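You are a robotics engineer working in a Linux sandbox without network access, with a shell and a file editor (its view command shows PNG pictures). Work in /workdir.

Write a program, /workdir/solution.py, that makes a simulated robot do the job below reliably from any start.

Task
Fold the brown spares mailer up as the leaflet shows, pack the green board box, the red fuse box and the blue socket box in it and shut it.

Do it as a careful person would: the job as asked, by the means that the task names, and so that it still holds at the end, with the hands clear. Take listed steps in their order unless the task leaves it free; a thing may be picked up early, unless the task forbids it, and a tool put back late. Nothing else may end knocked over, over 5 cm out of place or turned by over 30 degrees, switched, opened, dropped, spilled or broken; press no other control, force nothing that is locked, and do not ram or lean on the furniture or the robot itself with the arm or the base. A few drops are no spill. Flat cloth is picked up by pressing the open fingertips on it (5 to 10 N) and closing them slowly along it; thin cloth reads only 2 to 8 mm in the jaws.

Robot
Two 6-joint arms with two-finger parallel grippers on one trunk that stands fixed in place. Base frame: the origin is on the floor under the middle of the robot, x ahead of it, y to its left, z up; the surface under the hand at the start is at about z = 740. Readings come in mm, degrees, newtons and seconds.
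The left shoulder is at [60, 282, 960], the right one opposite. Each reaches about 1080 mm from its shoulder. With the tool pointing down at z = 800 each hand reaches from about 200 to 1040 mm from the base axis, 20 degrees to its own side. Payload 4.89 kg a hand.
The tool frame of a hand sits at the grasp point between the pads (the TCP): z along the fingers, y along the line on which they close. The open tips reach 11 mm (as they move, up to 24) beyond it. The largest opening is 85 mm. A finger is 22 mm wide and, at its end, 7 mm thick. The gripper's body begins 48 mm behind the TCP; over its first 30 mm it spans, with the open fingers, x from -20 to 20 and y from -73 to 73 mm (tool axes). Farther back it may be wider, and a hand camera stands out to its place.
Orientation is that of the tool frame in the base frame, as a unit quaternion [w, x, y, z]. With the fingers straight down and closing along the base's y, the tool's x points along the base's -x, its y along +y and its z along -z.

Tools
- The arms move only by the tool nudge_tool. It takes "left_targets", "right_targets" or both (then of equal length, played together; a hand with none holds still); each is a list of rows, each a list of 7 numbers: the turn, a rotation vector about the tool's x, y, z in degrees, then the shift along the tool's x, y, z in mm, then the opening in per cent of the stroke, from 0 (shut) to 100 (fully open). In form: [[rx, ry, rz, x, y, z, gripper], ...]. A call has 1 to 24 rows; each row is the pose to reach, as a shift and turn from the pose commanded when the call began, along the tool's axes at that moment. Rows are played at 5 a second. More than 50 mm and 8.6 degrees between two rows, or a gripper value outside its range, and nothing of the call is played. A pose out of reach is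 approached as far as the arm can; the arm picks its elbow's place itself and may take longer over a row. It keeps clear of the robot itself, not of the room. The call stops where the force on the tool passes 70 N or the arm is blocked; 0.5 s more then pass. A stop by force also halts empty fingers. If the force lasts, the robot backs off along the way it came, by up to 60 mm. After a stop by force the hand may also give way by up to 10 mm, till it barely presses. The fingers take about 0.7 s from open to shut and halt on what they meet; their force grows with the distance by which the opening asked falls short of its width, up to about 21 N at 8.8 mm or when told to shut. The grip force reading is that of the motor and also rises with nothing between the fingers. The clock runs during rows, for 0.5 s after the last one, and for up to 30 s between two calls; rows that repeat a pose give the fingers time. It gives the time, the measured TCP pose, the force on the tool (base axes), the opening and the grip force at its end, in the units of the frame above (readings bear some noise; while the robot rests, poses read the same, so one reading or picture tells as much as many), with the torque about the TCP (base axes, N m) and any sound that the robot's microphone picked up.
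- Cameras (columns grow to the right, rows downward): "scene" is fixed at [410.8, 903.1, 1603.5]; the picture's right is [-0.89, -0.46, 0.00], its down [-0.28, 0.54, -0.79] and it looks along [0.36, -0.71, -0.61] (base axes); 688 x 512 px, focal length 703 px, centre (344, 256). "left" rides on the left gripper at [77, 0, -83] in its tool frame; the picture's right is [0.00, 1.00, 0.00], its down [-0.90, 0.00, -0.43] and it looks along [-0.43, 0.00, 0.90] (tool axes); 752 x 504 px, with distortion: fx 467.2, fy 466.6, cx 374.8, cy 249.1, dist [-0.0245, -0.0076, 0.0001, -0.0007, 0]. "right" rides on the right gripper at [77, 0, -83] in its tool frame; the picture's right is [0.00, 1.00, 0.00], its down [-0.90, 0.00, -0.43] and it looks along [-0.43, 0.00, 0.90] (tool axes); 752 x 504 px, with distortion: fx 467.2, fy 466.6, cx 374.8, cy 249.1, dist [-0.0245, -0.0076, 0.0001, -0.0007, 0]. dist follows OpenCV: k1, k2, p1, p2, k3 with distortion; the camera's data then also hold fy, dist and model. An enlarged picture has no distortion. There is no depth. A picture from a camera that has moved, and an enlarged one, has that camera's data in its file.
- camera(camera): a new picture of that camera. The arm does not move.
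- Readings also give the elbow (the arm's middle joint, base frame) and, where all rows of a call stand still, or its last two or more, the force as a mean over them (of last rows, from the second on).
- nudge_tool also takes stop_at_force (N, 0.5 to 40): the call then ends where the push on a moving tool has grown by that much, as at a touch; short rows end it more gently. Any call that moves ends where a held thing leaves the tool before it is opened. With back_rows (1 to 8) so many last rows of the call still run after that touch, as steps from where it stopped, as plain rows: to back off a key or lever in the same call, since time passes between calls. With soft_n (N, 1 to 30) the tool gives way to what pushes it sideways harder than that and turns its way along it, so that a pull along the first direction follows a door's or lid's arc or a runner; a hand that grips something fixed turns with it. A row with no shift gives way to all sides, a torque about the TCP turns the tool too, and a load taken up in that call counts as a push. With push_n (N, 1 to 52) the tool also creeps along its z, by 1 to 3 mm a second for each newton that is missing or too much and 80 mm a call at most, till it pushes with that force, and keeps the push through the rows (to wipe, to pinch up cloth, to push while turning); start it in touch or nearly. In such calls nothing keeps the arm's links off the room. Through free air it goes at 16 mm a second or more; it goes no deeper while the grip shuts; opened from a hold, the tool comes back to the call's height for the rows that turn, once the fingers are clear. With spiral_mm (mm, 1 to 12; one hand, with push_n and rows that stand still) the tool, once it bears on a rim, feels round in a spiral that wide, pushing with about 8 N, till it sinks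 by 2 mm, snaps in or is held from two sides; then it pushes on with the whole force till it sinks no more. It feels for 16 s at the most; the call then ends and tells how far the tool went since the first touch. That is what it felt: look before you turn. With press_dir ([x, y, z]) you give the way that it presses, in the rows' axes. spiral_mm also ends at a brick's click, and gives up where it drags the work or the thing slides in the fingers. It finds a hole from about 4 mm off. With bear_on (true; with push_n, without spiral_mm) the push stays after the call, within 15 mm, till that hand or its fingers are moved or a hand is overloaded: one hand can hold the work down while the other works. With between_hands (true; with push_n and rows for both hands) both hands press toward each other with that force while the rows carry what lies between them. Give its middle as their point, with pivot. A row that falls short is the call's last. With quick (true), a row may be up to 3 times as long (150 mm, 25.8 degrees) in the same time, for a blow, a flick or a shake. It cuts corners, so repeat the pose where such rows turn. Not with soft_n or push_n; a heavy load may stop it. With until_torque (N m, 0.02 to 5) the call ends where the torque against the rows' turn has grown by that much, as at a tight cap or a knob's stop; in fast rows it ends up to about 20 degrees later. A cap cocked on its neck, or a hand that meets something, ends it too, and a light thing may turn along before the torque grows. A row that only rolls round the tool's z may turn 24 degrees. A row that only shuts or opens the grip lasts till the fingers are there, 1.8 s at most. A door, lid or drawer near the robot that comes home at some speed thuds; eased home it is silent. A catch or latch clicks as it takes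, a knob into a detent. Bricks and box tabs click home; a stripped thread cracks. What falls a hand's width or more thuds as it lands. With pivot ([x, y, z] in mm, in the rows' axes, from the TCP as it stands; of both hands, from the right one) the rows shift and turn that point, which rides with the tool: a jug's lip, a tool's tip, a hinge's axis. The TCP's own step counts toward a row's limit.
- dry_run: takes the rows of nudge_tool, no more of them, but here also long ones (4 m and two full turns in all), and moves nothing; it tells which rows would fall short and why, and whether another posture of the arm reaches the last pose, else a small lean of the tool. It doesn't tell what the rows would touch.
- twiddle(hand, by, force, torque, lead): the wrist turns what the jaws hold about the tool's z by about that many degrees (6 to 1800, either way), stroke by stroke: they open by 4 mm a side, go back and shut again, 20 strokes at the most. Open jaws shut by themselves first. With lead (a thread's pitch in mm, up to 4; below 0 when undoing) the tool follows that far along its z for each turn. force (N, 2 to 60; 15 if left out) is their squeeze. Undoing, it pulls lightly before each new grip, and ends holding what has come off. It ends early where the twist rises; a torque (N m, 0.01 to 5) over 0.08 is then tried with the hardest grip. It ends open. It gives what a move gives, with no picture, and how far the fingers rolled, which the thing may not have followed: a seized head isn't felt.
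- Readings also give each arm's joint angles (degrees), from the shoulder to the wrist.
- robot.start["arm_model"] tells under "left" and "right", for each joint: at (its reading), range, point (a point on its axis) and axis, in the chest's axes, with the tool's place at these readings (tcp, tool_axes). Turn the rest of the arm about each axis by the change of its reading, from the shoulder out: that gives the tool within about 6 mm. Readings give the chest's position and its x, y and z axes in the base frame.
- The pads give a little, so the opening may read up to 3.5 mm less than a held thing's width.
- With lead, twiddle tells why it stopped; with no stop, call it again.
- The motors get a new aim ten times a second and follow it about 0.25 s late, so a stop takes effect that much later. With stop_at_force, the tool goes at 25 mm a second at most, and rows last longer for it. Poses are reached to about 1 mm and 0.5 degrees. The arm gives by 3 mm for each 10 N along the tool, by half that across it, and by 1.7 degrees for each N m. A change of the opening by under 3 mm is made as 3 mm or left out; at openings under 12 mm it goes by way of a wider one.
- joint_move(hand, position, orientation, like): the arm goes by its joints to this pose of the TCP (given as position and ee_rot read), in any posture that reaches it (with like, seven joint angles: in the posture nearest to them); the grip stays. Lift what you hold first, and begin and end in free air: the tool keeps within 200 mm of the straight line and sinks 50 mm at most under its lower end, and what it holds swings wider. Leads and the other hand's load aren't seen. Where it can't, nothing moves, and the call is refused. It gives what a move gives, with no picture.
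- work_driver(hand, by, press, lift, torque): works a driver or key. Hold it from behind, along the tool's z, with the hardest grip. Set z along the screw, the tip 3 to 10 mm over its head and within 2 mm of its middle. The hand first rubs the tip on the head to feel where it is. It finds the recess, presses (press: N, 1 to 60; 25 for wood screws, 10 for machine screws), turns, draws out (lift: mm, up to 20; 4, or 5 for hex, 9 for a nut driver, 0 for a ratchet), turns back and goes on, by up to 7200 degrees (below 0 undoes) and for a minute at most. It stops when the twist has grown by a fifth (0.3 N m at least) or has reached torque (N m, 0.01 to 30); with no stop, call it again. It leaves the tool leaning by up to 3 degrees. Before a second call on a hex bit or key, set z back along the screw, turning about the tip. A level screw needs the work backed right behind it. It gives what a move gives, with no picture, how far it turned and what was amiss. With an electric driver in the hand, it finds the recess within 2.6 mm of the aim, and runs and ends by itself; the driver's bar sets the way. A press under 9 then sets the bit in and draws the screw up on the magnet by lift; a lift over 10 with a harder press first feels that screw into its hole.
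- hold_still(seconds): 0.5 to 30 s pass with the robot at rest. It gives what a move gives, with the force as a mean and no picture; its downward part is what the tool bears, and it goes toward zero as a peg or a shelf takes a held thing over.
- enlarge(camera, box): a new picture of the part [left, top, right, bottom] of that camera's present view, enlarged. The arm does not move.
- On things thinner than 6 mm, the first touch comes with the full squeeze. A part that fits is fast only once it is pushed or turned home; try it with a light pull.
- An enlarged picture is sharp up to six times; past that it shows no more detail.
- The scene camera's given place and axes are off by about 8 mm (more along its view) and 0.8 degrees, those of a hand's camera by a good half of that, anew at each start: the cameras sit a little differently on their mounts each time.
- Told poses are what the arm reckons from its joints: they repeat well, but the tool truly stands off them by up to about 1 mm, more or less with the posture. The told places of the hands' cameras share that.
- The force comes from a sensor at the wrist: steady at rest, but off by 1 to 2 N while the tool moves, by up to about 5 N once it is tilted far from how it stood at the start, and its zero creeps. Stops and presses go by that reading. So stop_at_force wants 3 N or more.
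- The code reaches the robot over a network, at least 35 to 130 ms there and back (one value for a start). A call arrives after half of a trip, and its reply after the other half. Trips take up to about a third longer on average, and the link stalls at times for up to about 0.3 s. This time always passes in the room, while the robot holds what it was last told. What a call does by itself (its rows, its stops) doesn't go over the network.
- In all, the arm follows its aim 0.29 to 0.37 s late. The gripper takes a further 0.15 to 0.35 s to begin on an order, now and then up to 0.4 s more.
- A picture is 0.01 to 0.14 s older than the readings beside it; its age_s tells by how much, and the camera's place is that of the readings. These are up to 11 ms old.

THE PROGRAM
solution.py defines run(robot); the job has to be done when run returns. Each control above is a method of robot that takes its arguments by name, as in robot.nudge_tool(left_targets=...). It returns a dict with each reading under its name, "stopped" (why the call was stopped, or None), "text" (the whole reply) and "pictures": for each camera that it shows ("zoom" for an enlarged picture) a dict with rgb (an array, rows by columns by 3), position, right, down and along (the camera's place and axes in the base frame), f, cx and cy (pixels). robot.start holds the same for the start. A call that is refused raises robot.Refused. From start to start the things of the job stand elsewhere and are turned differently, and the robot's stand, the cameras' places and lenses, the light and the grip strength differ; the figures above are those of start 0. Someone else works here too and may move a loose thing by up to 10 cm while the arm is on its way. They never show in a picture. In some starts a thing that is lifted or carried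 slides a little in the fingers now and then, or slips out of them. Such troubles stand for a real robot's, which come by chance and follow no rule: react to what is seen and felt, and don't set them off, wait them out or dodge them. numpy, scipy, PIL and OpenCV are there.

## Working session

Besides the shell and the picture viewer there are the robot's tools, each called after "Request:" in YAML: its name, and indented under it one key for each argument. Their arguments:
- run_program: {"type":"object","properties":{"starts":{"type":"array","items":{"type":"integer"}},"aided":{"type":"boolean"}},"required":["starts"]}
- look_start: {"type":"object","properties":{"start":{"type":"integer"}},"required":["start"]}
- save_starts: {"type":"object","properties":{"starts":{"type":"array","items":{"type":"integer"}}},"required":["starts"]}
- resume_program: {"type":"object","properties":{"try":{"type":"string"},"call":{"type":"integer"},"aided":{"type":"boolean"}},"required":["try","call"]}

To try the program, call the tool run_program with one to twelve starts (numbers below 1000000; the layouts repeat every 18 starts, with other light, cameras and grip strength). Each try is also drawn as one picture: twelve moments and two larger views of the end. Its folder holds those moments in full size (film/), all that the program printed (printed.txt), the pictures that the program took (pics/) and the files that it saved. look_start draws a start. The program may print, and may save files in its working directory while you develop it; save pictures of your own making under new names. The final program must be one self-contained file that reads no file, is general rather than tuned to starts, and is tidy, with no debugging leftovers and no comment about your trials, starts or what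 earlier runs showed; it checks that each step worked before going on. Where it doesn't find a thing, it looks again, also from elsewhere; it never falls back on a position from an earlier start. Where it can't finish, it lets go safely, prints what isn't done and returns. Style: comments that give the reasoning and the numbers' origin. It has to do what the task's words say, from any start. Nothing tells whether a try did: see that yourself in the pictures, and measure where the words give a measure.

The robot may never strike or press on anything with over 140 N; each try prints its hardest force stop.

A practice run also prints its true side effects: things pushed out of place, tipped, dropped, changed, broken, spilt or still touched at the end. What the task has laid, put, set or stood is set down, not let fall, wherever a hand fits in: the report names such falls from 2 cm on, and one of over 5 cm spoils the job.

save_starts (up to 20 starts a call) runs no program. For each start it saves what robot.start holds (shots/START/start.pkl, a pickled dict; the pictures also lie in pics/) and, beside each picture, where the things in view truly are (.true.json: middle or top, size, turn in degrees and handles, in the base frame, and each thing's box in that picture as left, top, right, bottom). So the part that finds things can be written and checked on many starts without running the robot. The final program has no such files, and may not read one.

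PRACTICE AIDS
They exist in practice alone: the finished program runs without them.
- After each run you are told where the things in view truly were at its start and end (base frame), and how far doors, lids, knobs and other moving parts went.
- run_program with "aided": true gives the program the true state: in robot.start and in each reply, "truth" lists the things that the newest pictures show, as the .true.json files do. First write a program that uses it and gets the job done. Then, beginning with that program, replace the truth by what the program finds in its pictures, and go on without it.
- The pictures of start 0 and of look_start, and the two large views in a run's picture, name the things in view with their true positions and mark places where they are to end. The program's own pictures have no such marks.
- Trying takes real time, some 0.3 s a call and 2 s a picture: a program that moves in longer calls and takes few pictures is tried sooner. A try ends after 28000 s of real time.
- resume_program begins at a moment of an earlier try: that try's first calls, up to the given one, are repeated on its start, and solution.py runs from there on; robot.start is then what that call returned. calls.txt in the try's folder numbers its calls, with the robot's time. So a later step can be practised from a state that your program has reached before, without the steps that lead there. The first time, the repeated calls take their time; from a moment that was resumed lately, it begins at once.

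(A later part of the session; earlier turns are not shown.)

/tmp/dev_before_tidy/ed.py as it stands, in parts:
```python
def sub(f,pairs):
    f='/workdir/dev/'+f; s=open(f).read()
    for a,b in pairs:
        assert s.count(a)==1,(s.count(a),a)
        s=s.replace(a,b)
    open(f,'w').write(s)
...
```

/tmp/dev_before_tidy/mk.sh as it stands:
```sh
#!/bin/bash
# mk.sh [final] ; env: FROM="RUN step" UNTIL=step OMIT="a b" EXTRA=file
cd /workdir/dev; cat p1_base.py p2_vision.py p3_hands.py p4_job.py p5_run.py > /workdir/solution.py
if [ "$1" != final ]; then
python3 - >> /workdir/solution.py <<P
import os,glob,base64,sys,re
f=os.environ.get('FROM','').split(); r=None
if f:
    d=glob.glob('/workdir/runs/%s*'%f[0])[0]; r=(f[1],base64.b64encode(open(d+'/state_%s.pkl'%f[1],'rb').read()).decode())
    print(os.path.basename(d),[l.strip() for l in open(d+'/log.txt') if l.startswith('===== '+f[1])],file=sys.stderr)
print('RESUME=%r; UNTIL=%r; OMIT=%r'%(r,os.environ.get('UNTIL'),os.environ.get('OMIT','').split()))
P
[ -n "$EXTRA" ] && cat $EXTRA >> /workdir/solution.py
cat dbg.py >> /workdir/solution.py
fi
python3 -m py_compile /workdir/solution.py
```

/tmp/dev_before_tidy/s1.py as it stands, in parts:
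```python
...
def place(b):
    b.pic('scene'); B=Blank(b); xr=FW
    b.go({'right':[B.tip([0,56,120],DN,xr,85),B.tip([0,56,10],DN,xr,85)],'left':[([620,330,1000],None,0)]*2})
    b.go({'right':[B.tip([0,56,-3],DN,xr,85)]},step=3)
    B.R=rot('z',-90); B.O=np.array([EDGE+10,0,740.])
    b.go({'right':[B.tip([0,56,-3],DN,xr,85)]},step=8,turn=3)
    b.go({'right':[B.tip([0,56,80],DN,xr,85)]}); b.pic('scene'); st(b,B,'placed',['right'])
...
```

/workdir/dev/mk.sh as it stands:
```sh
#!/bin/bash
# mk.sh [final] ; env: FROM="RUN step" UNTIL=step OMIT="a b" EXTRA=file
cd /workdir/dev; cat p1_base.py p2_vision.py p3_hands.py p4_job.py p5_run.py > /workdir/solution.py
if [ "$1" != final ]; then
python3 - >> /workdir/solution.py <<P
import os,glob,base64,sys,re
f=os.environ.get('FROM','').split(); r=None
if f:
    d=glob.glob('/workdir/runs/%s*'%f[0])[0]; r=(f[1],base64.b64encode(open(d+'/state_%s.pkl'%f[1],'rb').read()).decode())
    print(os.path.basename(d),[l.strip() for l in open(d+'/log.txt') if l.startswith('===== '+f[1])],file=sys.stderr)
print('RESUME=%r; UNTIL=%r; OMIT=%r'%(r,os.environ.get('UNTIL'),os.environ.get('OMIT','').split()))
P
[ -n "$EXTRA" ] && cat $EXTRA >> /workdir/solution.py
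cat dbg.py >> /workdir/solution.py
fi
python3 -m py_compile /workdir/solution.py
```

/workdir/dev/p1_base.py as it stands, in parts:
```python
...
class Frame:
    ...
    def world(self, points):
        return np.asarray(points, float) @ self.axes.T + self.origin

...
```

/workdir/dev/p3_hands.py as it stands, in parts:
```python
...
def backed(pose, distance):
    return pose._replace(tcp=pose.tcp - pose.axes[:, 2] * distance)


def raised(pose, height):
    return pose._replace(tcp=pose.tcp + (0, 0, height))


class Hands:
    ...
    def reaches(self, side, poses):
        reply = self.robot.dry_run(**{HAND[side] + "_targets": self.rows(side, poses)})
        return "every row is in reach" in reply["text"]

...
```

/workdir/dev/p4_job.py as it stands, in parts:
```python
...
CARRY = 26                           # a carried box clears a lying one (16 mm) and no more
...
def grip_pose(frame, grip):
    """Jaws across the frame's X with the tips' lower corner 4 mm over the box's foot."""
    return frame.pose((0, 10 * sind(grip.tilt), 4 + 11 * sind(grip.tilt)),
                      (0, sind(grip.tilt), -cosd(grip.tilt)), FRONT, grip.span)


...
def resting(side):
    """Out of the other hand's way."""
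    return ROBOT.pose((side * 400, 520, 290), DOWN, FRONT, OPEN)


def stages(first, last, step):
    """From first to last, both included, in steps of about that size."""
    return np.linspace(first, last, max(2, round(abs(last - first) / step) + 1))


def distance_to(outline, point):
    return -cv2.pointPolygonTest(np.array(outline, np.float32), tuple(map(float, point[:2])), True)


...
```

```bash
cd /workdir; sed -n 860,1394p solution.py
```

```text
        self.move({holder: [self.press(holder, 130, -5, 130), self.press(holder, 20, 5, 40)],
                   pusher: [push(-140, 100, 120), push(-140, -12)]})
        self.move({holder: [self.press(holder, 20, 5, -8)]}, step=5)
        self.move({pusher: [push(-105, -12)] + [behind(angle) for angle in stages(0, 140, 10)]}, step=10)
        self.hands.wait(9)
        self.move({pusher: [behind(angle) for angle in stages(140, 60, 10)] + [push(-120, 80)]}, step=10)
        self.move({holder: [self.press(holder, 20, 5, 100), self.press(holder, 130, -30, 180)],
                   pusher: [push(-130, 140, 100)]})
        self.angles["front"] = 80

    def raise_walls(self):
        self.achieve("the back wall does not stay up", self.fold_back, ["back"],
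                     lambda: self.angles["back"] > 72)
        self.achieve("the front wall does not stay up", self.fold_front, ["back", "front"],
                     lambda: self.angles["front"] > 72)

    # ------------------------------------------------------------------ ears

    def fold_ear(self, side, end):
        """Sweeps the back (end 1) or front (end -1) ear in.  The front wall is held upright."""
        wall, tilt = (self.angles["back"], 58) if end > 0 else (90, 50)

        def behind(angle, gap=0, radius=None, out=0, up=0):
            radius = radius or np.interp(angle, (40, 80, 140), (35, 30, 40))
            height = np.interp(angle, (0, 100), (28, 22))
            x, inward = flap_push(angle, radius, gap)
            # At the back the wrist swings forward, to pass under the lid's wing.
            bearing = np.interp(angle, (40, 110), (0, 20 if end > 0 else 0))
            heading = turn((0, 0, -side), bearing)
            return self.box.pose((side * (EAR_X + x + out), end * (WALL_Y + height * cosd(wall) - inward * sind(wall)),
                                  CARD / 2 + height * sind(wall) + inward * cosd(wall) + up),
                                 heading @ lean(side, tilt), heading @ FRONT)

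        self.move({side: [behind(0, 14, out=70, up=60), behind(0, 14, out=35, up=10), behind(0, 14)]})
        self.move({side: [behind(angle) for angle in stages(0, 155, 10)]}, step=10)
        self.hands.wait(5)
        self.move({side: [behind(angle, radius=40) for angle in stages(155, 70, 15)]
                   + [behind(70, radius=45, out=50, up=30)]}, step=12)
        self.angles["back ear" if end > 0 else "front ear", side] = 88

    def fold_ears(self, side):
        """The other hand pinches the front wall.  That also lets it set the mailer where
        the side panels' front corners overhang the bench well."""
        holder = -side

        def pinch(y, width):
            return self.box.pose((holder * 25, y, 25), lean(holder, 30), (holder, 0, 0), width)

        around = -WALL_Y - 25 * cosd(self.angles["front"])
        self.move({holder: [backed(pinch(around, 50), 90), pinch(around, 50)]})
        self.move({holder: [pinch(-WALL_Y, 0)] * 5}, step=5)
        self.fold_ear(side, 1)
        self.fold_ear(side, -1)
        self.box = self.station.moved(self.station.local(self.box.origin)[0], -5)
        self.move({holder: [pinch(-WALL_Y, 0)]}, step=3)
        self.move({holder: [pinch(-WALL_Y, 50)] * 3 + [pinch(around, 50), backed(pinch(around, 50), 100)],
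                   side: [raised(self.hands.aims[side], 80)]})

    def turn_ears_in(self):
        for side in (1, -1):
            ears = [("front ear", side), ("back ear", side)]
            self.achieve("the ears do not stay in", lambda: self.fold_ears(side), ["back", "front", *ears],
                         lambda: all(self.angles[ear] > 70 for ear in ears))

    # ------------------------------------------------------------ side walls

    def ear_pinch(self, side, height, width=0):
        """Pinch over the gap between a side's ears, with the pads' middle (18.5 mm behind the
        tips) at that height.  The hand leans to the front to pass the lid's wing."""
        along = np.array([0, sind(35), -cosd(35)])
        return self.box.pose((side * EAR_X, 0, height) + 18.5 * along, along, FRONT, width)

    def hold_ears(self, side):
        """Pinching both ears of a side and drawing them down pulls front and back wall upright.
        Leaning out, these would lift the other side's ears against the wall to be rolled over
        them; past upright, the back wall would bring the lid's wing into that wall's way.  The
        back ear stays with the pads and gains 1.12 degrees a mm; the front one slips toward
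        them and gains 0.62."""
        start = 46
        around = self.ear_pinch(side, start, 40)
        self.move({side: [backed(around, 90), backed(around, 50)]})
        self.move({side: [around] + [jaws(around, 0)] * 4}, step=15)
        if not CARD - 2 < self.hands.pose(side).width < 3 * CARD:
            return False

        def drawn():
            return top - self.hands.pose(side).tcp[2]

        # The arm gives before the ears slip between the pads, so the hand's own way counts.
        top, depth = self.hands.pose(side).tcp[2], 0
        wanted = min((88 - self.angles["front"]) / 0.62, (86 - self.angles["back"]) / 1.12)
        while drawn() < wanted - 1 and depth < wanted + 18:
            depth += max(2, 0.6 * (wanted - drawn()))
            self.move({side: [self.ear_pinch(side, start - depth)]}, step=2)
        self.move({side: [self.ear_pinch(side, start - drawn() - 6)]}, step=3)
        self.box = self.box.moved(0, 4)             # the slanting pull carries the mailer back
        return True

    def wall_pinch(self, side, height, width=0):
        return self.box.pose((side * 89.6, -8, height), DOWN, FRONT, width)

    def roll_side(self, side):
        """Lifts the side panel, rolls it over the ears and ends pinching the double wall."""
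        def inner_tip(x, y, z, tilt=45, width=0):
            # The place is that of the inner finger's tip.
            outward = np.array([side * cosd(tilt), 0, -sind(tilt)])
            return self.box.pose((side * x, y, z) + outward * width / 2, lean(side, tilt), FRONT, width)

        def lifting(angle, first_tilt):
            # The panel must swing as one, else the inner crease breaks first.  Up to 45 degrees
            # its end (129 mm out) rides on the finger's back, 30 mm behind the tip and 13 mm
            # off its middle; then the tip pushes, 99 mm out.
            tilt = np.interp(angle, (0, 20), (first_tilt, 45))
            if angle <= 45:
                radius, gap, shift = 129, CARD / 2, 30 * lean(1, tilt) + 13 * lean(1, tilt - 90)
            else:
                radius, gap, shift = 99, CARD / 2 + np.interp(angle, (45, 70), (13, 6)), 0
            return inner_tip(*shift + np.array([SIDE_X + radius * cosd(angle) + gap * sind(angle),
                                                np.interp(angle, (30, 80), (-47, -8)),
                                                CARD / 2 + radius * sind(angle) - gap * cosd(angle)]), tilt)

        def has_room(tilt):
            poses = [backed(lifting(0, tilt), 90)] + [lifting(angle, tilt) for angle in (0, 10, 20)]
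            return self.hands.reaches(side, [raised(pose, -15) for pose in poses])

        # The finger enters under the corner that overhangs the bench; more steeply
        # where the wrist would else meet the robot's body.
        steepness = next(filter(has_room, (45, 36)), 30)
        entry = raised(lifting(0, steepness), -8)
        self.move({side: [raised(backed(entry, 90), 60)]})
        self.move({side: [backed(entry, 90), entry]}, step=20)
        self.move({side: [lifting(angle, steepness) for angle in stages(0, 90, 5)]}, step=15)
        # The jaws open into a V: the outer finger keeps the outer wall up while the inner
        # one rolls the rest over, follows it down and closes on it near its lower edge.
        roll = ((88, 100, 35, 20), (78, 97, 25, 40), (68, 90, 15, 50), (61, 80, 5, 55), (62, 68, 0, 55))
        self.move({side: [inner_tip(x, -8, z, tilt, width) for x, z, tilt, width in roll]}, step=6)
        for x, z, width in ((64, 56, 48), (63, 44, 42), (62, 30, 36), (63, 16, 33)):
            self.move({side: [inner_tip(x, -8, z, 0, width)] * 2}, step=5)
        # Here the outer of the two top creases is bent most.  Once that has set, the inner
        # one is the stronger spring and presses the tabs down.
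        self.hands.wait(10)
        self.hands.heard = ""
        for x, z, width in ((71, 16, 25), (79, 18, 17)):
            self.move({side: [inner_tip(x, -8, z, 0, width)] * 2}, step=5)
        self.angles.update({("outer", side): 90, ("top", side): 81, ("inner", side): 99})

    def click_in(self, side):
        """Drawing the shut pinch down the double wall drives its two tabs into their slots."""
        for _ in range(8):
            self.move({side: [self.wall_pinch(side, 22)] * 4}, step=2)
            self.move({side: [self.wall_pinch(side, 2), self.wall_pinch(side, 11)]}, step=2)
            if self.hands.heard.count("click") >= 2:
                return
            self.move({side: [self.wall_pinch(side, 11, 25)] * 3 + [self.wall_pinch(side, 18, 17)]}, step=3)
        raise GiveUp(f"the {HAND[side]} wall's tabs do not click into their slots")

    def release(self, side):
        loose = jaws(self.hands.aims[side], 35)
        self.move({side: [loose] * 3 + [backed(loose, 100)]}, step=20)

    def lock_sides(self):
        if not self.hold_ears(1):
            self.release(1)
            self.look(["back", "front"])
            self.turn_ears_in()
            if not self.hold_ears(1):
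                raise GiveUp("the ears do not come between the fingers")
        self.roll_side(-1)
        self.click_in(-1)
        self.release(1)
        # Eased for a moment, the pinch lets the back wall spring out to where the locked wall holds it.
        self.move({-1: [self.wall_pinch(-1, 18, 17)] * 4 + [self.wall_pinch(-1, 18)] * 4}, step=3)
        self.roll_side(1)
        self.click_in(1)
        self.release(-1)
        # The floor needs bench under all of it before things are set on it.
        self.box = self.box.moved(0, 55)
        self.move({1: [self.wall_pinch(1, 11)]}, step=5)
        self.release(1)
        self.angles.update(front=90, back=90)
        self.look()

    # ------------------------------------------------------------- the boxes

    def search(self, *items):
        """Looks for these boxes all over the bench, from one place after another."""
        for ahead, aside in ((700, 340), (600, 200), (720, 130), (500, 340)):
            views = self.survey_views(ahead, aside)
            found = {item: place for item in items if (place := find_item(views, item))}
            self.places.update(found)
            items = [item for item in items if item not in found]
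            if not items:
                return
        raise GiveUp(f"the {items[0].name} is not to be found")

    def side_for(self, place):
        return 1 if self.station.local(place.origin)[0] > 0 else -1

    def grips(self, item, spans, tilts):
        """Grips across these sides of the box that the hand reaches and has room for."""
        place = self.places[item]
        side = self.side_for(place)
        outward = math.degrees(math.atan2(*(place.origin[:2] - ARM_BASE[side])[::-1]))
        others = [corners(*item_slabs(other, frame))[:4, :2] for other, frame in self.places.items() if other != item]
        for tilt in tilts:
            grips = [Grip(side, 90 * k, item.size[k % 2], tilt) for k in range(4) if item.size[k % 2] in spans]
            # Best with the camera toward the arm's base: leaning that way adds to the reach.
            for grip in sorted(grips, key=lambda g: abs(wrap(place.yaw + g.turn + 90 - outward)))[:len(spans)]:
                frame = place.moved(0, 0, grip.turn)
                fingers = frame.world([(s * (grip.span / 2 + 14), 0, 0) for s in SIDES])
                pose = grip_pose(frame, grip)
                if (all(distance_to(outline, finger) > 14 for outline in others for finger in fingers)
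                        and self.hands.reaches(side, [resting(side), backed(pose, 130), pose, raised(pose, 2 * CARRY)])):
                    yield grip

    def packing_grip(self, item):
        slot = SLOTS[item]
        return next(self.grips(item, [slot.span], [slot.tilt]), None)

    def beside(self, side, pose, height):
        """The pose shifted out to that side of the mailer, from where it is reached in a straight line."""
        x, y, _ = self.station.local(pose.tcp)
        return pose._replace(tcp=self.station.world((side * max(side * x, 290), y - 40, height)))

    def pick(self, item, grip):
        """Takes the box after a last look from above.  Returns its frame in the grip, or
        None if it is not where it was or not in the jaws."""
        side, place = grip.side, self.places[item]
        hover = jaws(backed(grip_pose(place.moved(0, 0, grip.turn), grip), 110), OPEN)
        self.rest()
        self.move({side: [self.beside(side, hover, 170), hover]})
        seen = find_item([self.hands.view(side)], item)
        if seen and np.linalg.norm(seen.origin - place.origin) < 20 and abs(wrap(seen.yaw - place.yaw, 180)) < 20:
            frame = Frame(seen.x, seen.y, place.yaw + wrap(seen.yaw - place.yaw, 180) + grip.turn)
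            pose = grip_pose(frame, grip)
            around = jaws(pose, min(grip.span + 16, OPEN))
            self.move({side: [backed(around, 35)]})
            if not self.move({side: [around]}, step=5, touch=6):
                self.move({side: [jaws(pose, grip.span - 10)] * 5})
                if abs(self.hands.pose(side).width - grip.span) < 5:
                    return frame
            self.move({side: [jaws(self.hands.aims[side], around.width)] * 3 + [hover]}, step=15)
            seen = None
        self.move({side: [self.beside(side, hover, 170), resting(side)]})
        if seen:
            self.places[item] = seen
        else:
            self.search(item)
        return None

    def carry(self, grip, poses, step=25):
        self.move({grip.side: [jaws(pose, grip.span - 10) for pose in poses]}, step=step, laden=True)

    def set_down(self, grip, pose):
        """Lowers the box toward that pose until it touches, and lets go."""
        side = grip.side
        if not self.move({side: [jaws(raised(pose, -7), grip.span - 10)]}, step=3, touch=4, laden=True):
            return False
        eased = jaws(self.hands.aims[side], grip.span + 8)
        self.move({side: [eased] * 4 + [backed(eased, 30)]}, step=10)
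        return True

    def free_room(self):
        """A function that tells how far a box would lie from all that is going to be swept:
        by the blank on its way, by the hands at the side walls and by the one under the lid."""
        zones = [rectangle(-280, 280, -120, 100), rectangle(-215, 215, 100, 160), rectangle(-150, 150, 100, 285),
                 rectangle(0, self.lifter * 250, 220, 280)]
        if not self.angles:
            zones += [self.station.local(corners(slab))[:len(slab.outline), :2]
                      for frame in self.drag_frames() for slab in mailer_slabs(frame, {})]
        half = 900
        free = np.ones((2 * half, 2 * half), np.uint8)
        for zone in zones:
            cv2.fillPoly(free, [np.round(np.add(zone, half)).astype(np.int32)], 0)
        distances = cv2.distanceTransform(free, cv2.DIST_L2, 5)

        def room(item, frame):
            slabs = item_slabs(item, frame)
            points = self.station.local(placed(slabs, *outline_points(slabs, 10)[:2]))
            return sample(distances, points[None, :, :2] + half).min()
        return room

    def park(self, item):
        """Moves a box to the nearest free place that is in easy reach.  One try."""
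        grip = next(self.grips(item, item.size[:2], (0, 20, 30, 40)), None)
        if grip is None:
            raise GiveUp(f"the {item.name} is out of reach")
        side, place, room = grip.side, self.places[item], self.free_room()
        others = [frame.origin for other, frame in self.places.items() if other != item]
        # Not much farther out than it lay or the hands work anyway: the bench may end there.
        farthest = max(380, abs(self.station.local(place.origin)[0]))
        spots = sorted((self.station.world((side * x, y, 0)) for x in stages(200, farthest, 10) for y in stages(60, 390, 10)),
                       key=lambda spot: np.linalg.norm(spot - place.origin))
        spot = next((spot for spot in spots if np.linalg.norm(spot[:2] - ARM_BASE[side]) < EASY_REACH
                     and all(np.linalg.norm(spot - other) > 95 for other in others)
                     and room(item, Frame(*spot[:2], place.yaw)) > 30), None)
        if spot is None:
            raise GiveUp(f"there is no room to put the {item.name} aside")
        frame = self.pick(item, grip)
        if frame:
            start, end = grip_pose(frame, grip), grip_pose(Frame(*spot[:2], frame.yaw), grip)
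            self.carry(grip, [raised(start, CARRY), raised(end, CARRY)], step=15)
            if not self.set_down(grip, end):
                self.carry(grip, [raised(end, CARRY), raised(start, CARRY)], step=15)
                self.set_down(grip, start)
                raise GiveUp(f"there is no bench where the {item.name} was to go")
            self.move({side: [backed(self.hands.aims[side], 80), resting(side)]})
            self.places[item] = Frame(*spot[:2], frame.yaw - grip.turn)

    def clear_bench(self, fetch=False):
        """Puts aside boxes that lie in the way and, with fetch, brings in those that lie far out."""
        self.search(*ITEMS)

        def in_the_way(item):
            return self.free_room()(item, self.places[item]) < 12

        def crowding(side):
            self.lifter = side
            return sum(map(in_the_way, ITEMS))

        lifters = [side for side in SIDES
                   if self.hands.reaches(side, [lid_finger(self.station, side, 130, 255, z) for z in (130, 10)])]
        self.lifter = min(lifters or SIDES, key=crowding)
        for item in sorted(ITEMS, key=lambda item: self.station.local(self.places[item].origin)[1]):
            for _ in range(6):
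                if not in_the_way(item) and (not fetch or self.packing_grip(item)):
                    break
                try:
                    self.park(item)
                except Blocked:
                    self.hands.let_go()
                    self.search(item)
            else:
                raise GiveUp(f"the {item.name} cannot be put aside")

    def stow(self, item, grip, frame):
        """Carries the box low up to the mailer, lifts it over the side wall and sets it on the floor."""
        side, slot = grip.side, SLOTS[item]
        flat = grip_pose(self.box.moved(slot.x, slot.y), grip)
        # The hand is too wide to stand upright near a side wall, so it leans toward the
        # middle and sets the box on its edge; from there that tips flat by a few mm.
        tip = turn(self.box.axes[:, 1], -math.copysign(14, slot.x))
        foot = self.box.world((slot.x, slot.y, 0))
        rise = CARD + grip.span / 2 * sind(14)
        down = Pose(foot + tip @ (flat.tcp - foot) + (0, 0, rise), tip @ flat.axes, grip.span)
        lifted = raised(grip_pose(frame, grip), CARRY)
        outside = grip_pose(self.box.moved(side * 190, -30), grip)
        self.carry(grip, [lifted], step=10)
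        self.carry(grip, [self.beside(side, lifted, lifted.tcp[2] - BENCH_Z), raised(outside, CARRY)])
        self.carry(grip, [raised(outside, 78), raised(grip_pose(self.box.moved(slot.x, -15), grip), 78),
                          raised(down, 55), raised(down, 40)], step=40)
        if not self.set_down(grip, down):
            raise Blocked(f"the {item.name} does not touch down")
        self.move({side: [raised(self.hands.aims[side], 50), raised(outside, 150), resting(side)]})

    def lies_inside(self, item):
        """Whether the box's colour shows between the mailer's walls, however it has come to lie."""
        self.rest()
        above = self.box.pose((0, 10, 270), DOWN, FRONT, OPEN)
        self.move({1: [raised(above, 20), above]})
        view = self.hands.view(1)
        self.move({1: [raised(above, 20), resting(1)]})
        x, y = np.meshgrid(np.arange(-85, 85), np.arange(-52, 52))
        share, _ = view.plan(view.share(item.colour), self.box.world(np.dstack([x, y, np.full(x.shape, 20)])))
        # In square mm; the smallest face of the smallest box has 544.
        return np.count_nonzero(share > 0.5) > 250

    def slide(self, side, end):
        """Pinches that side wall and slides the mailer to another place, turning it late."""
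        start, swing = self.box, wrap(end.yaw - self.box.yaw)

        def pinch(part, width=0):
            middle = start.origin + (end.origin - start.origin) * min(2 * part, 1)
            return Frame(*middle[:2], start.yaw + swing * part).pose((side * 89.6, -8, 40), DOWN, FRONT, width)

        self.move({side: [backed(pinch(0, 35), 200), backed(pinch(0, 35), 35)]})
        self.move({side: [pinch(0, 35)] + [pinch(0)] * 4}, step=10)
        self.move({side: [pinch(part) for part in stages(0, 1, 0.05)]}, step=5)
        self.release(side)
        self.box = self.station = end

    def try_packing(self, item):
        """One go at a box; True if it then lies in the mailer."""
        side = self.side_for(self.places[item])
        x, y, _ = self.box.local(self.places[item].origin)
        try:
            if abs(x) < 175 and y < 190:
                # So near the walls or the lid, the box leaves no room for the hand.
                self.slide(-side, self.box.moved(x - side * 200, 0))
            elif grip := self.packing_grip(item):
                frame = self.pick(item, grip)
                if frame is None:
                    return False
                self.stow(item, grip, frame)
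            else:
                self.park(item)
                return False
        except Blocked:
            self.hands.let_go()
        self.look()
        if self.lies_inside(item):
            return True
        self.search(item)
        return False

    def pack(self):
        for item in ITEMS:
            if not any(self.try_packing(item) for _ in range(8)):
                raise GiveUp(f"the {item.name} does not get into the mailer")
            del self.places[item]

    # --------------------------------------------------------------- the lid

    def tuck_pinch(self, side, angle=0, width=0):
        """Pinch on the tuck of the upright lid, with the tuck bent forward by that angle."""
        outward = np.array([0, -sind(angle), cosd(angle)])
        return self.box.pose((side * 25, 55, WALL_TOP + LID_LENGTH) + 14 * outward, -outward, (side, 0, 0), width)

    def pinch_tuck(self, side):
        around = self.tuck_pinch(side, 0, 50)
        self.move({side: [backed(around, 90), backed(around, 50)]})
        self.move({side: [around] + [self.tuck_pinch(side)] * 4}, step=15)

    def fold_wing(self, side):
        def behind(angle, gap=0, radius=38, out=0, up=0):
            x, inward = flap_push(angle, radius, gap)
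            return self.box.pose((side * (WING_X + x + out), 55 - inward, 122 + up), lean(side, 58))

        self.move({side: [behind(0, 14, out=100, up=80)]})
        self.pinch_tuck(-side)
        self.move({side: [behind(0, 14, out=35, up=10), behind(0, 14)]})
        self.move({side: [behind(angle) for angle in stages(0, 165, 10)]}, step=10)
        self.hands.wait(8)
        self.move({side: [behind(angle, radius=40) for angle in stages(165, 70, 15)]
                   + [behind(70, radius=45, out=70, up=30)]}, step=12)
        self.release(-side)
        self.angles["wing", side] = 95

    def at_home(self):
        return np.linalg.norm(self.box.origin - self.home.origin) < 45 and abs(wrap(self.box.yaw - self.home.yaw)) < 12

    def turn_wings_in(self):
        if not self.at_home():
            side = 1 if self.box.yaw < self.home.yaw else -1
            self.achieve("the mailer does not slide to where it can be shut",
                         lambda: self.slide(side, self.home), (), self.at_home)
        for side in (1, -1):
            self.achieve("a wing does not stay in", lambda: self.fold_wing(side), [("wing", side)],
                         lambda: self.angles["wing", side] > 85)

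    def on_lid(self, angle, width=75, tilt=0):
        """Open jaws whose back fingertip lies on the lid, 62 mm from its hinge."""
        swing = turn(RIGHT, tilt)
        tip = LID_HINGE + turn(RIGHT, angle) @ (0, CARD / 2, 62) + swing @ (0, -width / 2, 0)
        return self.box.pose(tip, swing @ DOWN, RIGHT, width)

    def press_lid(self):
        """Holds the lid down till its creases have set."""
        self.move({1: [raised(self.on_lid(90), -3)]}, step=2)
        self.hands.wait(10)
        self.move({1: [raised(self.on_lid(90), 15)]}, step=3)
        self.move({1: [raised(self.on_lid(90), 150)]})

    def lower_lid(self):
        """The right hand bends the tuck and steers it in; the left holds the mailer down."""
        def on_wall(height):
            return self.box.pose((-99, 0, WALL_TOP - 1 + height), lean(-1, 25), (-1, 0, 0), 70)

        def astride(front, height, width):
            return self.box.pose((LID_HINGE[0], front + width / 2, height), DOWN, RIGHT, width)

        def vee(angle):
            # The jaws straddle the ridge: the front tip holds the tuck at 114 degrees, 35 mm
            # from its crease, the back tip lies on the lid.  From 38 degrees on they turn with it.
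            lid = min(angle, 38)
            ridge = LID_LENGTH * np.array([-sind(lid), cosd(lid)])
            tuck = lid + 114
            front, height = ridge + (-35 * sind(tuck) - CARD / 2 * cosd(tuck), 35 * cosd(tuck) - CARD / 2 * sind(tuck))
            back = ridge[0] + (max(ridge[1] - height, 0) * sind(lid) + CARD / 2) / cosd(lid)
            swing = turn(RIGHT, angle - lid)
            return self.box.pose(LID_HINGE + swing @ (0, (front + back) / 2, height), swing @ DOWN, RIGHT, back - front)

        self.move({-1: [on_wall(60), on_wall(8)]})
        self.move({-1: [on_wall(-8)]}, step=3)
        # The tuck is bent only to a right angle: its springing back keeps the lid shut.
        self.pinch_tuck(1)
        self.move({1: [self.tuck_pinch(1, angle) for angle in stages(5, 90, 5)]})
        self.hands.wait(3)
        eased = self.tuck_pinch(1, 55, 25)
        self.move({1: [self.tuck_pinch(1, 90, 25)] * 3 + [eased, backed(eased, 70),
                       astride(15, 260, 60), astride(20, 215, 60)]})
        self.move({1: [astride(20, 190, 55), astride(17, 175, 52), astride(17, 163, 48), astride(19, 152, 42)]}, step=6)
        for angle in (10, 20, 30, 40, 48, 54, 58, 62, 67):
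            self.move({1: [vee(angle - 3), vee(angle)]}, step=5)
        # The tuck's edge is behind the front wall now, so the front finger can leave it.
        for pose in (self.on_lid(68, 48, 15), self.on_lid(70, 60), self.on_lid(78), self.on_lid(86), self.on_lid(90)):
            self.move({1: [pose] * 2}, step=4)
        self.press_lid()
        self.move({-1: [on_wall(150)]})
        self.angles.update(lid=90, tuck=90)

    def shut(self):
        def press_again():
            self.move({1: [raised(self.on_lid(90), 150), raised(self.on_lid(90), 30)]})
            self.press_lid()

        def is_shut():
            return self.angles["lid"] > 86

        # A lid that stands open by more than 20 degrees has its tuck on the front wall, not behind it.
        self.achieve("the tuck does not go in", self.lower_lid, ["lid"], lambda: self.angles["lid"] > 70, tries=1)
        if not is_shut():
            self.achieve("the lid does not stay shut", press_again, ["lid"], is_shut, tries=2)


def run(robot):
    job = Job(robot)
    steps = [("finding the mailer", job.survey),
             ("making room", job.clear_bench),
             ("sliding it to the bench's edge", job.place_blank),
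             ("raising front and back wall", job.raise_walls),
             ("turning the ears in", job.turn_ears_in),
             ("locking the side walls", job.lock_sides),
             ("packing the boxes", job.pack),
             ("turning the wings in", job.turn_wings_in),
             ("shutting the lid", job.shut)]
    for i, (_, step) in enumerate(steps):
        try:
            step()
        except (GiveUp, Blocked, robot.Refused) as trouble:
            with suppress(robot.Refused):
                job.hands.let_go()
            print(f"Stopped: {trouble}.  Not done:", ", ".join(name for name, _ in steps[i:]))
            return
    print("The mailer is folded, packed and shut.")
```

```bash
cd /workdir; cat dev/dbg.py dev/sum.py dev/ed.py
```

```text
# ======================= practice harness
import pickle, base64, time, sys, traceback
np.set_printoptions(precision=1, suppress=True, linewidth=250)
LOG = open('log.txt', 'w')
def log(*a): print(*a, file=LOG, flush=True)
G = dict(job=None, n=0, T={}, live=set(), scene=None)
def short(n): return ''.join(w[0] for w in n.split()) if ' ' in n else n
def tstate():
    T = G['T']; job = G['job']; m = T.get('brown spares mailer')
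    if not m: return ''
    o = ''
    if job and job.box and 'brown spares mailer' in G['live']:
        c = job.box.local(m['centre']); o = 'M %.0f %.0f %.0f y%.1f t%.0f|' % (*c, wrap(m['yaw'] - job.box.yaw), m['tilt'])
    A = {n: t['now'] for n, t in sorted(T.items()) if 'now' in t and n in G['live']}; old = G.setdefault('A', {})
    ch = {n: a for n, a in A.items() if abs(a - old.get(n, 0)) > 1.9}; old.update(ch)
    for it in ITEMS:
        t = T.get(it.name)
        if t and it.name in G['live'] and job and job.box:
            if np.linalg.norm(np.subtract(t['centre'], old.setdefault(it.name, t['centre']))) > 1.5:
                old[it.name] = t['centre']; o += ' %s(%d %d %d y%d t%d) ' % (it.name[0].upper(), *job.box.local(t['centre']), wrap(t['yaw'] - job.box.yaw, 180), t['tilt'])
    return o + ' '.join('%s=%.0f' % (short(n), a) for n, a in ch.items())
class Proxy:
    def __init__(s, r): s._r = r; s.start = r.start; s.Refused = r.Refused; s.note(r.start)
    def note(s, r, add=False):
        t = r.get('truth')
        if t:
            if not add: G['live'] = set()
            for x in t:
                n = x['name'].replace('brown spares mailer ', ''); G['T'][n] = x; G['live'].add(n)
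    def __getattr__(s, name):
        f = getattr(s._r, name)
        def call(**kw):
            G['n'] += 1
            r = f(**kw); s.note(r, add=(name == 'camera' and G.get('last') == 'camera')); G['last'] = name
            fr = sys._getframe(1)
            while fr.f_back and fr.f_code.co_name in ('move', 'wait', 'view', 'views', 'swing', 'reaches', 'carry', '<listcomp>'): fr = fr.f_back
            tag = '%3d %s:%d' % (G['n'], fr.f_code.co_name[:12], fr.f_lineno)
            job = G['job']
            if name in ('nudge_tool', 'hold_still') and job:
                B = job.box or ROBOT; o = ''
                for h in HAND.values():
                    if name == 'hold_still' or h + '_targets' in kw or np.linalg.norm(r[h + '_wrist_force']) > 4:
                        q = r[h + '_ee_rot']; R = Rotation.from_quat([*q[1:], q[0]]).as_matrix(); w = r[h + '_grip_width']
                        o += '|%s %d %d %d F%d %d %d w%.0f' % (h[0], *np.round(B.local(np.array(r[h + '_position']) + R[:, 2] * tip_reach(min(max(w, 0), 85)))), *np.round(np.array(r[h + '_wrist_force']) @ B.axes), w)
                extra = [l[:170] for l in r['text'].split('\n') if 'heard' in l or 'short' in l or 'reach' in l]
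                log(tag, o, '|', tstate(), *(['STOP', r['stopped'][:70]] if r['stopped'] else []), *extra)
            elif name == 'dry_run': log(tag, 'DRY', r.get('every row is in reach'), r['text'][:260].replace('\n', ' '))
            elif name == 'camera':
                G.setdefault('pics', []).append((G['n'], kw['camera'], job and {s_: job.hands.pose(s_).width for s_ in SIDES}, r.get('truth')))
            return r
        return call
_find_mailer, _find_item, _edge = find_mailer, find_item, find_bench_edge
def find_mailer(views, angles, guess=None, loose=(), mounts=(), **kw):
    t0 = time.time(); box, a, fit = _find_mailer(views, angles, guess, loose, mounts, **kw); m = G['T'].get('brown spares mailer')
    o = 'SEE fit %.2f' % fit
    if box:
        o += ' at %.0f %.0f %.1f' % (box.x, box.y, box.yaw)
        if m: o += ' err %s %.1f' % (box.local(m['centre'])[:2], wrap(m['yaw'] - box.yaw))
        o += ' ' + ' '.join('%s=%.0f' % (n, a[n]) for n in loose)
    if mounts: o += ' mounts %s %s' % tuple(mounts)
    log(o, '|', tstate().split('|')[-1], 't%.1f' % (time.time() - t0)); return box, a, fit
_flap = flap_angle
def flap_angle(views, frame, angles, name):
    a = _flap(views, frame, angles, name); n = name if name == 'lid' else '%s %s' % (HAND[name[1]], name[0].replace('wing', 'lid wing'))
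    log('FLAP', n, a, G['T'].get(n, {}).get('now'), n in G['live']); return a
def find_item(views, item, *a, **kw):
    g = _find_item(views, item, *a, **kw); t = G['T'].get(item.name)
    log('ITEM', item.name, g and '%.0f %.0f %.0f' % (g.x, g.y, g.yaw), t and (('err %s %.0f' % (g.local(t['centre']), wrap(t['yaw'] - g.yaw, 180)) if g else t['centre']), 'tilt', t['tilt'], item.name in G['live']))
    return g
def find_bench_edge(*a):
    e = _edge(*a); f = e[0] if isinstance(e, tuple) else e
    log('EDGE', f and '%.1f %.1f %.2f' % (f.x, f.y, f.yaw), e[1:] if isinstance(e, tuple) else ''); return e
def shot(half=230):
    job = G['job']; rb = job.hands.robot
    if not G['scene']: G['scene'] = rb.camera(camera='scene')['pictures']['scene']
    c = G['scene']; P = job.box.world((0, 30, 50)) - c['position']; z = P @ c['along']
    u, v, r = c['cx'] + c['f'] * (P @ c['right']) / z, c['cy'] + c['f'] * (P @ c['down']) / z, half * c['f'] / z
    rb.enlarge(camera='scene', box=[int(b) for b in (max(0, u - r), max(0, v - r * .74), min(688, u + r), min(512, v + r * .74))])
SKIP = ('hands', 'move')
def freeze(job):
    def enc(v):
        if isinstance(v, Frame): return ('F', v.x, v.y, v.yaw)
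        if isinstance(v, Item): return ('I', ITEMS.index(v))
        if isinstance(v, Pose): return ('P', v.tcp, v.axes, v.width)
        if isinstance(v, dict): return ('D', [(enc(k), enc(x)) for k, x in v.items()])
        if isinstance(v, list): return ('L', [enc(x) for x in v])
        return ('V', v)
    return pickle.dumps(enc(dict({k: v for k, v in vars(job).items() if k not in SKIP}, aims=job.hands.aims, mounts=job.hands.mounts, n=G['n'])))
def thaw(job, blob):
    def dec(v):
        k = v[0]
        return Frame(*v[1:]) if k == 'F' else ITEMS[v[1]] if k == 'I' else Pose(*v[1:]) if k == 'P' else {dec(a): dec(b) for a, b in v[1]} if k == 'D' else [dec(x) for x in v[1]] if k == 'L' else v[1]
    d = dec(pickle.loads(blob)); job.hands.aims = d.pop('aims'); job.hands.mounts = d.pop('mounts'); G['n'] = d.pop('n'); vars(job).update(d)
_Job, _run = Job, run
STEPS = ['survey', 'clear_bench', 'place_blank', 'raise_walls', 'turn_ears_in', 'lock_sides', 'pack', 'turn_wings_in', 'shut']
class Job(_Job):
    def __init__(s, robot):
        super().__init__(robot); G['job'] = s
        if RESUME: thaw(s, base64.b64decode(RESUME[1]))
def _wrap(name):
    f = getattr(_Job, name)
    def g(s, **kw):
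        if kw: return f(s, **kw)
        if RESUME and STEPS.index(name) < STEPS.index(RESUME[0]): return
        if UNTIL and STEPS.index(name) > STEPS.index(UNTIL): return
        if name in OMIT: return
        log('=====', name, 'after call', G['n']); open('state_%s.pkl' % name, 'wb').write(freeze(s))
        try: f(s)
        except Exception as e:
            log('FAILED', name, repr(e)); log(traceback.format_exc()[-900:]) if not isinstance(e, (GiveUp, Blocked)) else None
            if s.box: shot()
            raise
    return g
for _n in STEPS:
    if hasattr(_Job, _n): setattr(Job, _n, _wrap(_n))
def run(robot):
    try: _run(Proxy(robot))
    finally: pickle.dump(G.get('pics'), open('pics.pkl', 'wb')); log('END', G['n'])
"""one-paragraph summary of the N newest runs"""
import sys,glob,re
for d in sorted(glob.glob('/workdir/runs/*'),key=lambda d:[int(x) for x in re.findall(r'\d+',d)])[-int(sys.argv[1]):]:
    L=open(d+'/log.txt').read().split('\n'); o=[]; A={}; clicks=0; step=''; fits=[]
    for i,l in enumerate(L):
        A.update(re.findall(r'\b([lr]?[a-z]{2})=(-?\d+)',l.split('|')[-1]) if not l.startswith('SEE') else [])
        if l.startswith('====='): step=l.split()[1]
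        if l.startswith('SEE'):
            f=float(l.split()[2]); m=re.search(r'err \[ *(\S+) +(\S+?) *\] (\S+)',l)
            if f<0.88 or m and (max(abs(float(m[1])),abs(float(m[2])))>4 or abs(float(m[3]))>1.5): o.append('[%s %s]'%(step[:7],re.sub(r' at \S+ \S+ \S+| mounts.*|\|.*','',l)[4:].strip()))
        if 'hold_ears' in l and 'hold_ears' not in L[i+1]: o.append('held b%s f%s'%(A.get('bw'),A.get('fw')))
        if 'click_in' in l:
            clicks+=1
            if 'click,' in l or 'click_in' not in L[i+1]: o.append('click@%d'%((clicks+1)//3)); clicks=0
        if l.startswith('FLAP'):
            w=l.split()
            if w[-2]!='None' and abs(float(w[-3])-float(w[-2]))>5 and w[-1]=='True': o.append('['+l+']')
        if 'STOP' in l and 'set_down' not in l and 'drag_blank' not in l: o.append('[%s %s]'%(l.split()[1].split(':')[0]+'@'+l.split()[0],re.sub(r'stopped in row \d+ ','',l.split('STOP ')[1])[:42]))
        if l.startswith('FAILED') or 'out of reach' in l: o.append('['+l[-110:]+']')
        if l.startswith('ITEM') and ' None ' in l[:32] and "True)" in l and step!='pack': o.append('[miss %s %s]'%(step[:7],l.split()[1]))
    cnt=lambda k:sum(k in l for l in L)
    print(d.split('/')[-1],'drags',sum('drag_blank' in l and 'drag_blank' not in n for l,n in zip(L,L[1:]))//2,'setdowns',sum('set_down' in l and 'STOP' in l for l in L),'letgo',cnt('let_go'),*o,L[-2])
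def sub(f,pairs):
    f='/workdir/dev/'+f; s=open(f).read()
    for a,b in pairs:
        assert s.count(a)==1,(s.count(a),a)
        s=s.replace(a,b)
    open(f,'w').write(s)
def span_(f,a,b,new):
    f='/workdir/dev/'+f; s=open(f).read(); i=s.index(a); j=s.index(b,i); open(f,'w').write(s[:i]+new+s[j:])
```

```bash
cd /workdir; cat runs/04*/log.txt | grep -o 'STOP.*' | sed 's/row [0-9]*//; s/[0-9.]\+/N/g' | sort | uniq -c | sort -rn | head; ls runs | tail -22; ls . dev
```

```text
     29 STOP stopped in  (right hand): the force on the tool changed by as mu
     20 STOP stopped in  (right hand): the force on the tool changed by as muc
     18 STOP stopped in  (right hand): the held thing left the tool; the comma
     12 STOP stopped in  (left hand): the force on the tool changed by as muc
     11 STOP stopped in  (left hand): the held thing left the tool; the comman
      6 STOP stopped in  (left hand): the force on the tool changed by as much
      2 STOP stopped in  (left hand): the held thing left the tool; the comman heard: click, click
      1 STOP stopped in  (right hand): the held thing left the tool; the comm
037_start3
038_start2
039_start20
039_start22
039_start23
039_start31
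040_start20
041_start20
042_start24
042_start26
042_start27
042_start28
042_start29
042_start30
043_start32
043_start33
043_start34
043_start42
043_start45
043_start49
044_start34
045_start34
.:
__pycache__
dev
pics
runs
shots
solution.py
start0

dev:
dbg.py
e1.py
e2.py
ed.py
f.sh
g.sh
geo.py
ik.py
l.sh
lay.py
lib0.py
lib1.py
m.py
mk.sh
mockpark.py
off.py
p1_base.py
p2_vision.py
p3_hands.py
p4_job.py
p5_run.py
roll.py
s1.py
s2.py
sheet.py
sum.py
util.py
```

```bash
cd /workdir; ls runs/043_start49; grep -rho "the held thing left[^\"]*" runs/04*/calls.txt runs/04*/printed.txt | head -2; grep -rho "the force on the tool[^\"]*" runs/04*/calls.txt | head -2; cat > /tmp/e.py <<'E'
exec(open('/workdir/dev/ed.py').read())
sub('p4_job.py',[
("""                pose = grip_pose(frame, grip)
                if (all(distance_to(outline, finger) > 14 for outline in others for finger in fingers)
                        and self.hands.reaches(side, [resting(side), backed(pose, 130), pose, raised(pose, 2 * CARRY)])):
                    yield grip
""","""                pose = grip_pose(frame, grip)
                way = [resting(side), backed(pose, 130), pose, raised(pose, 2 * CARRY)]
                if (all(distance_to(outline, finger) > 14 for outline in others for finger in fingers)
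                        and self.hands.reaches(side, way)):
                    yield grip
"""),
("""        spots = sorted((self.station.world((side * x, y, 0)) for x in stages(200, farthest, 10) for y in stages(60, 390, 10)),
                       key=lambda spot: np.linalg.norm(spot - place.origin))
""","""        spots = [self.station.world((side * x, y, 0)) for x in stages(200, farthest, 10) for y in stages(60, 390, 10)]
        spots.sort(key=lambda spot: np.linalg.norm(spot - place.origin))
"""),
])
E
python3 /tmp/e.py; dev/mk.sh; awk 'length>120 {print FILENAME": "FNR": "length}' dev/p*.py
```

```text
calls.txt
film
film.png
log.txt
pics
pics.pkl
printed.txt
solution.py
state_clear_bench.pkl
state_place_blank.pkl
state_survey.pkl
```

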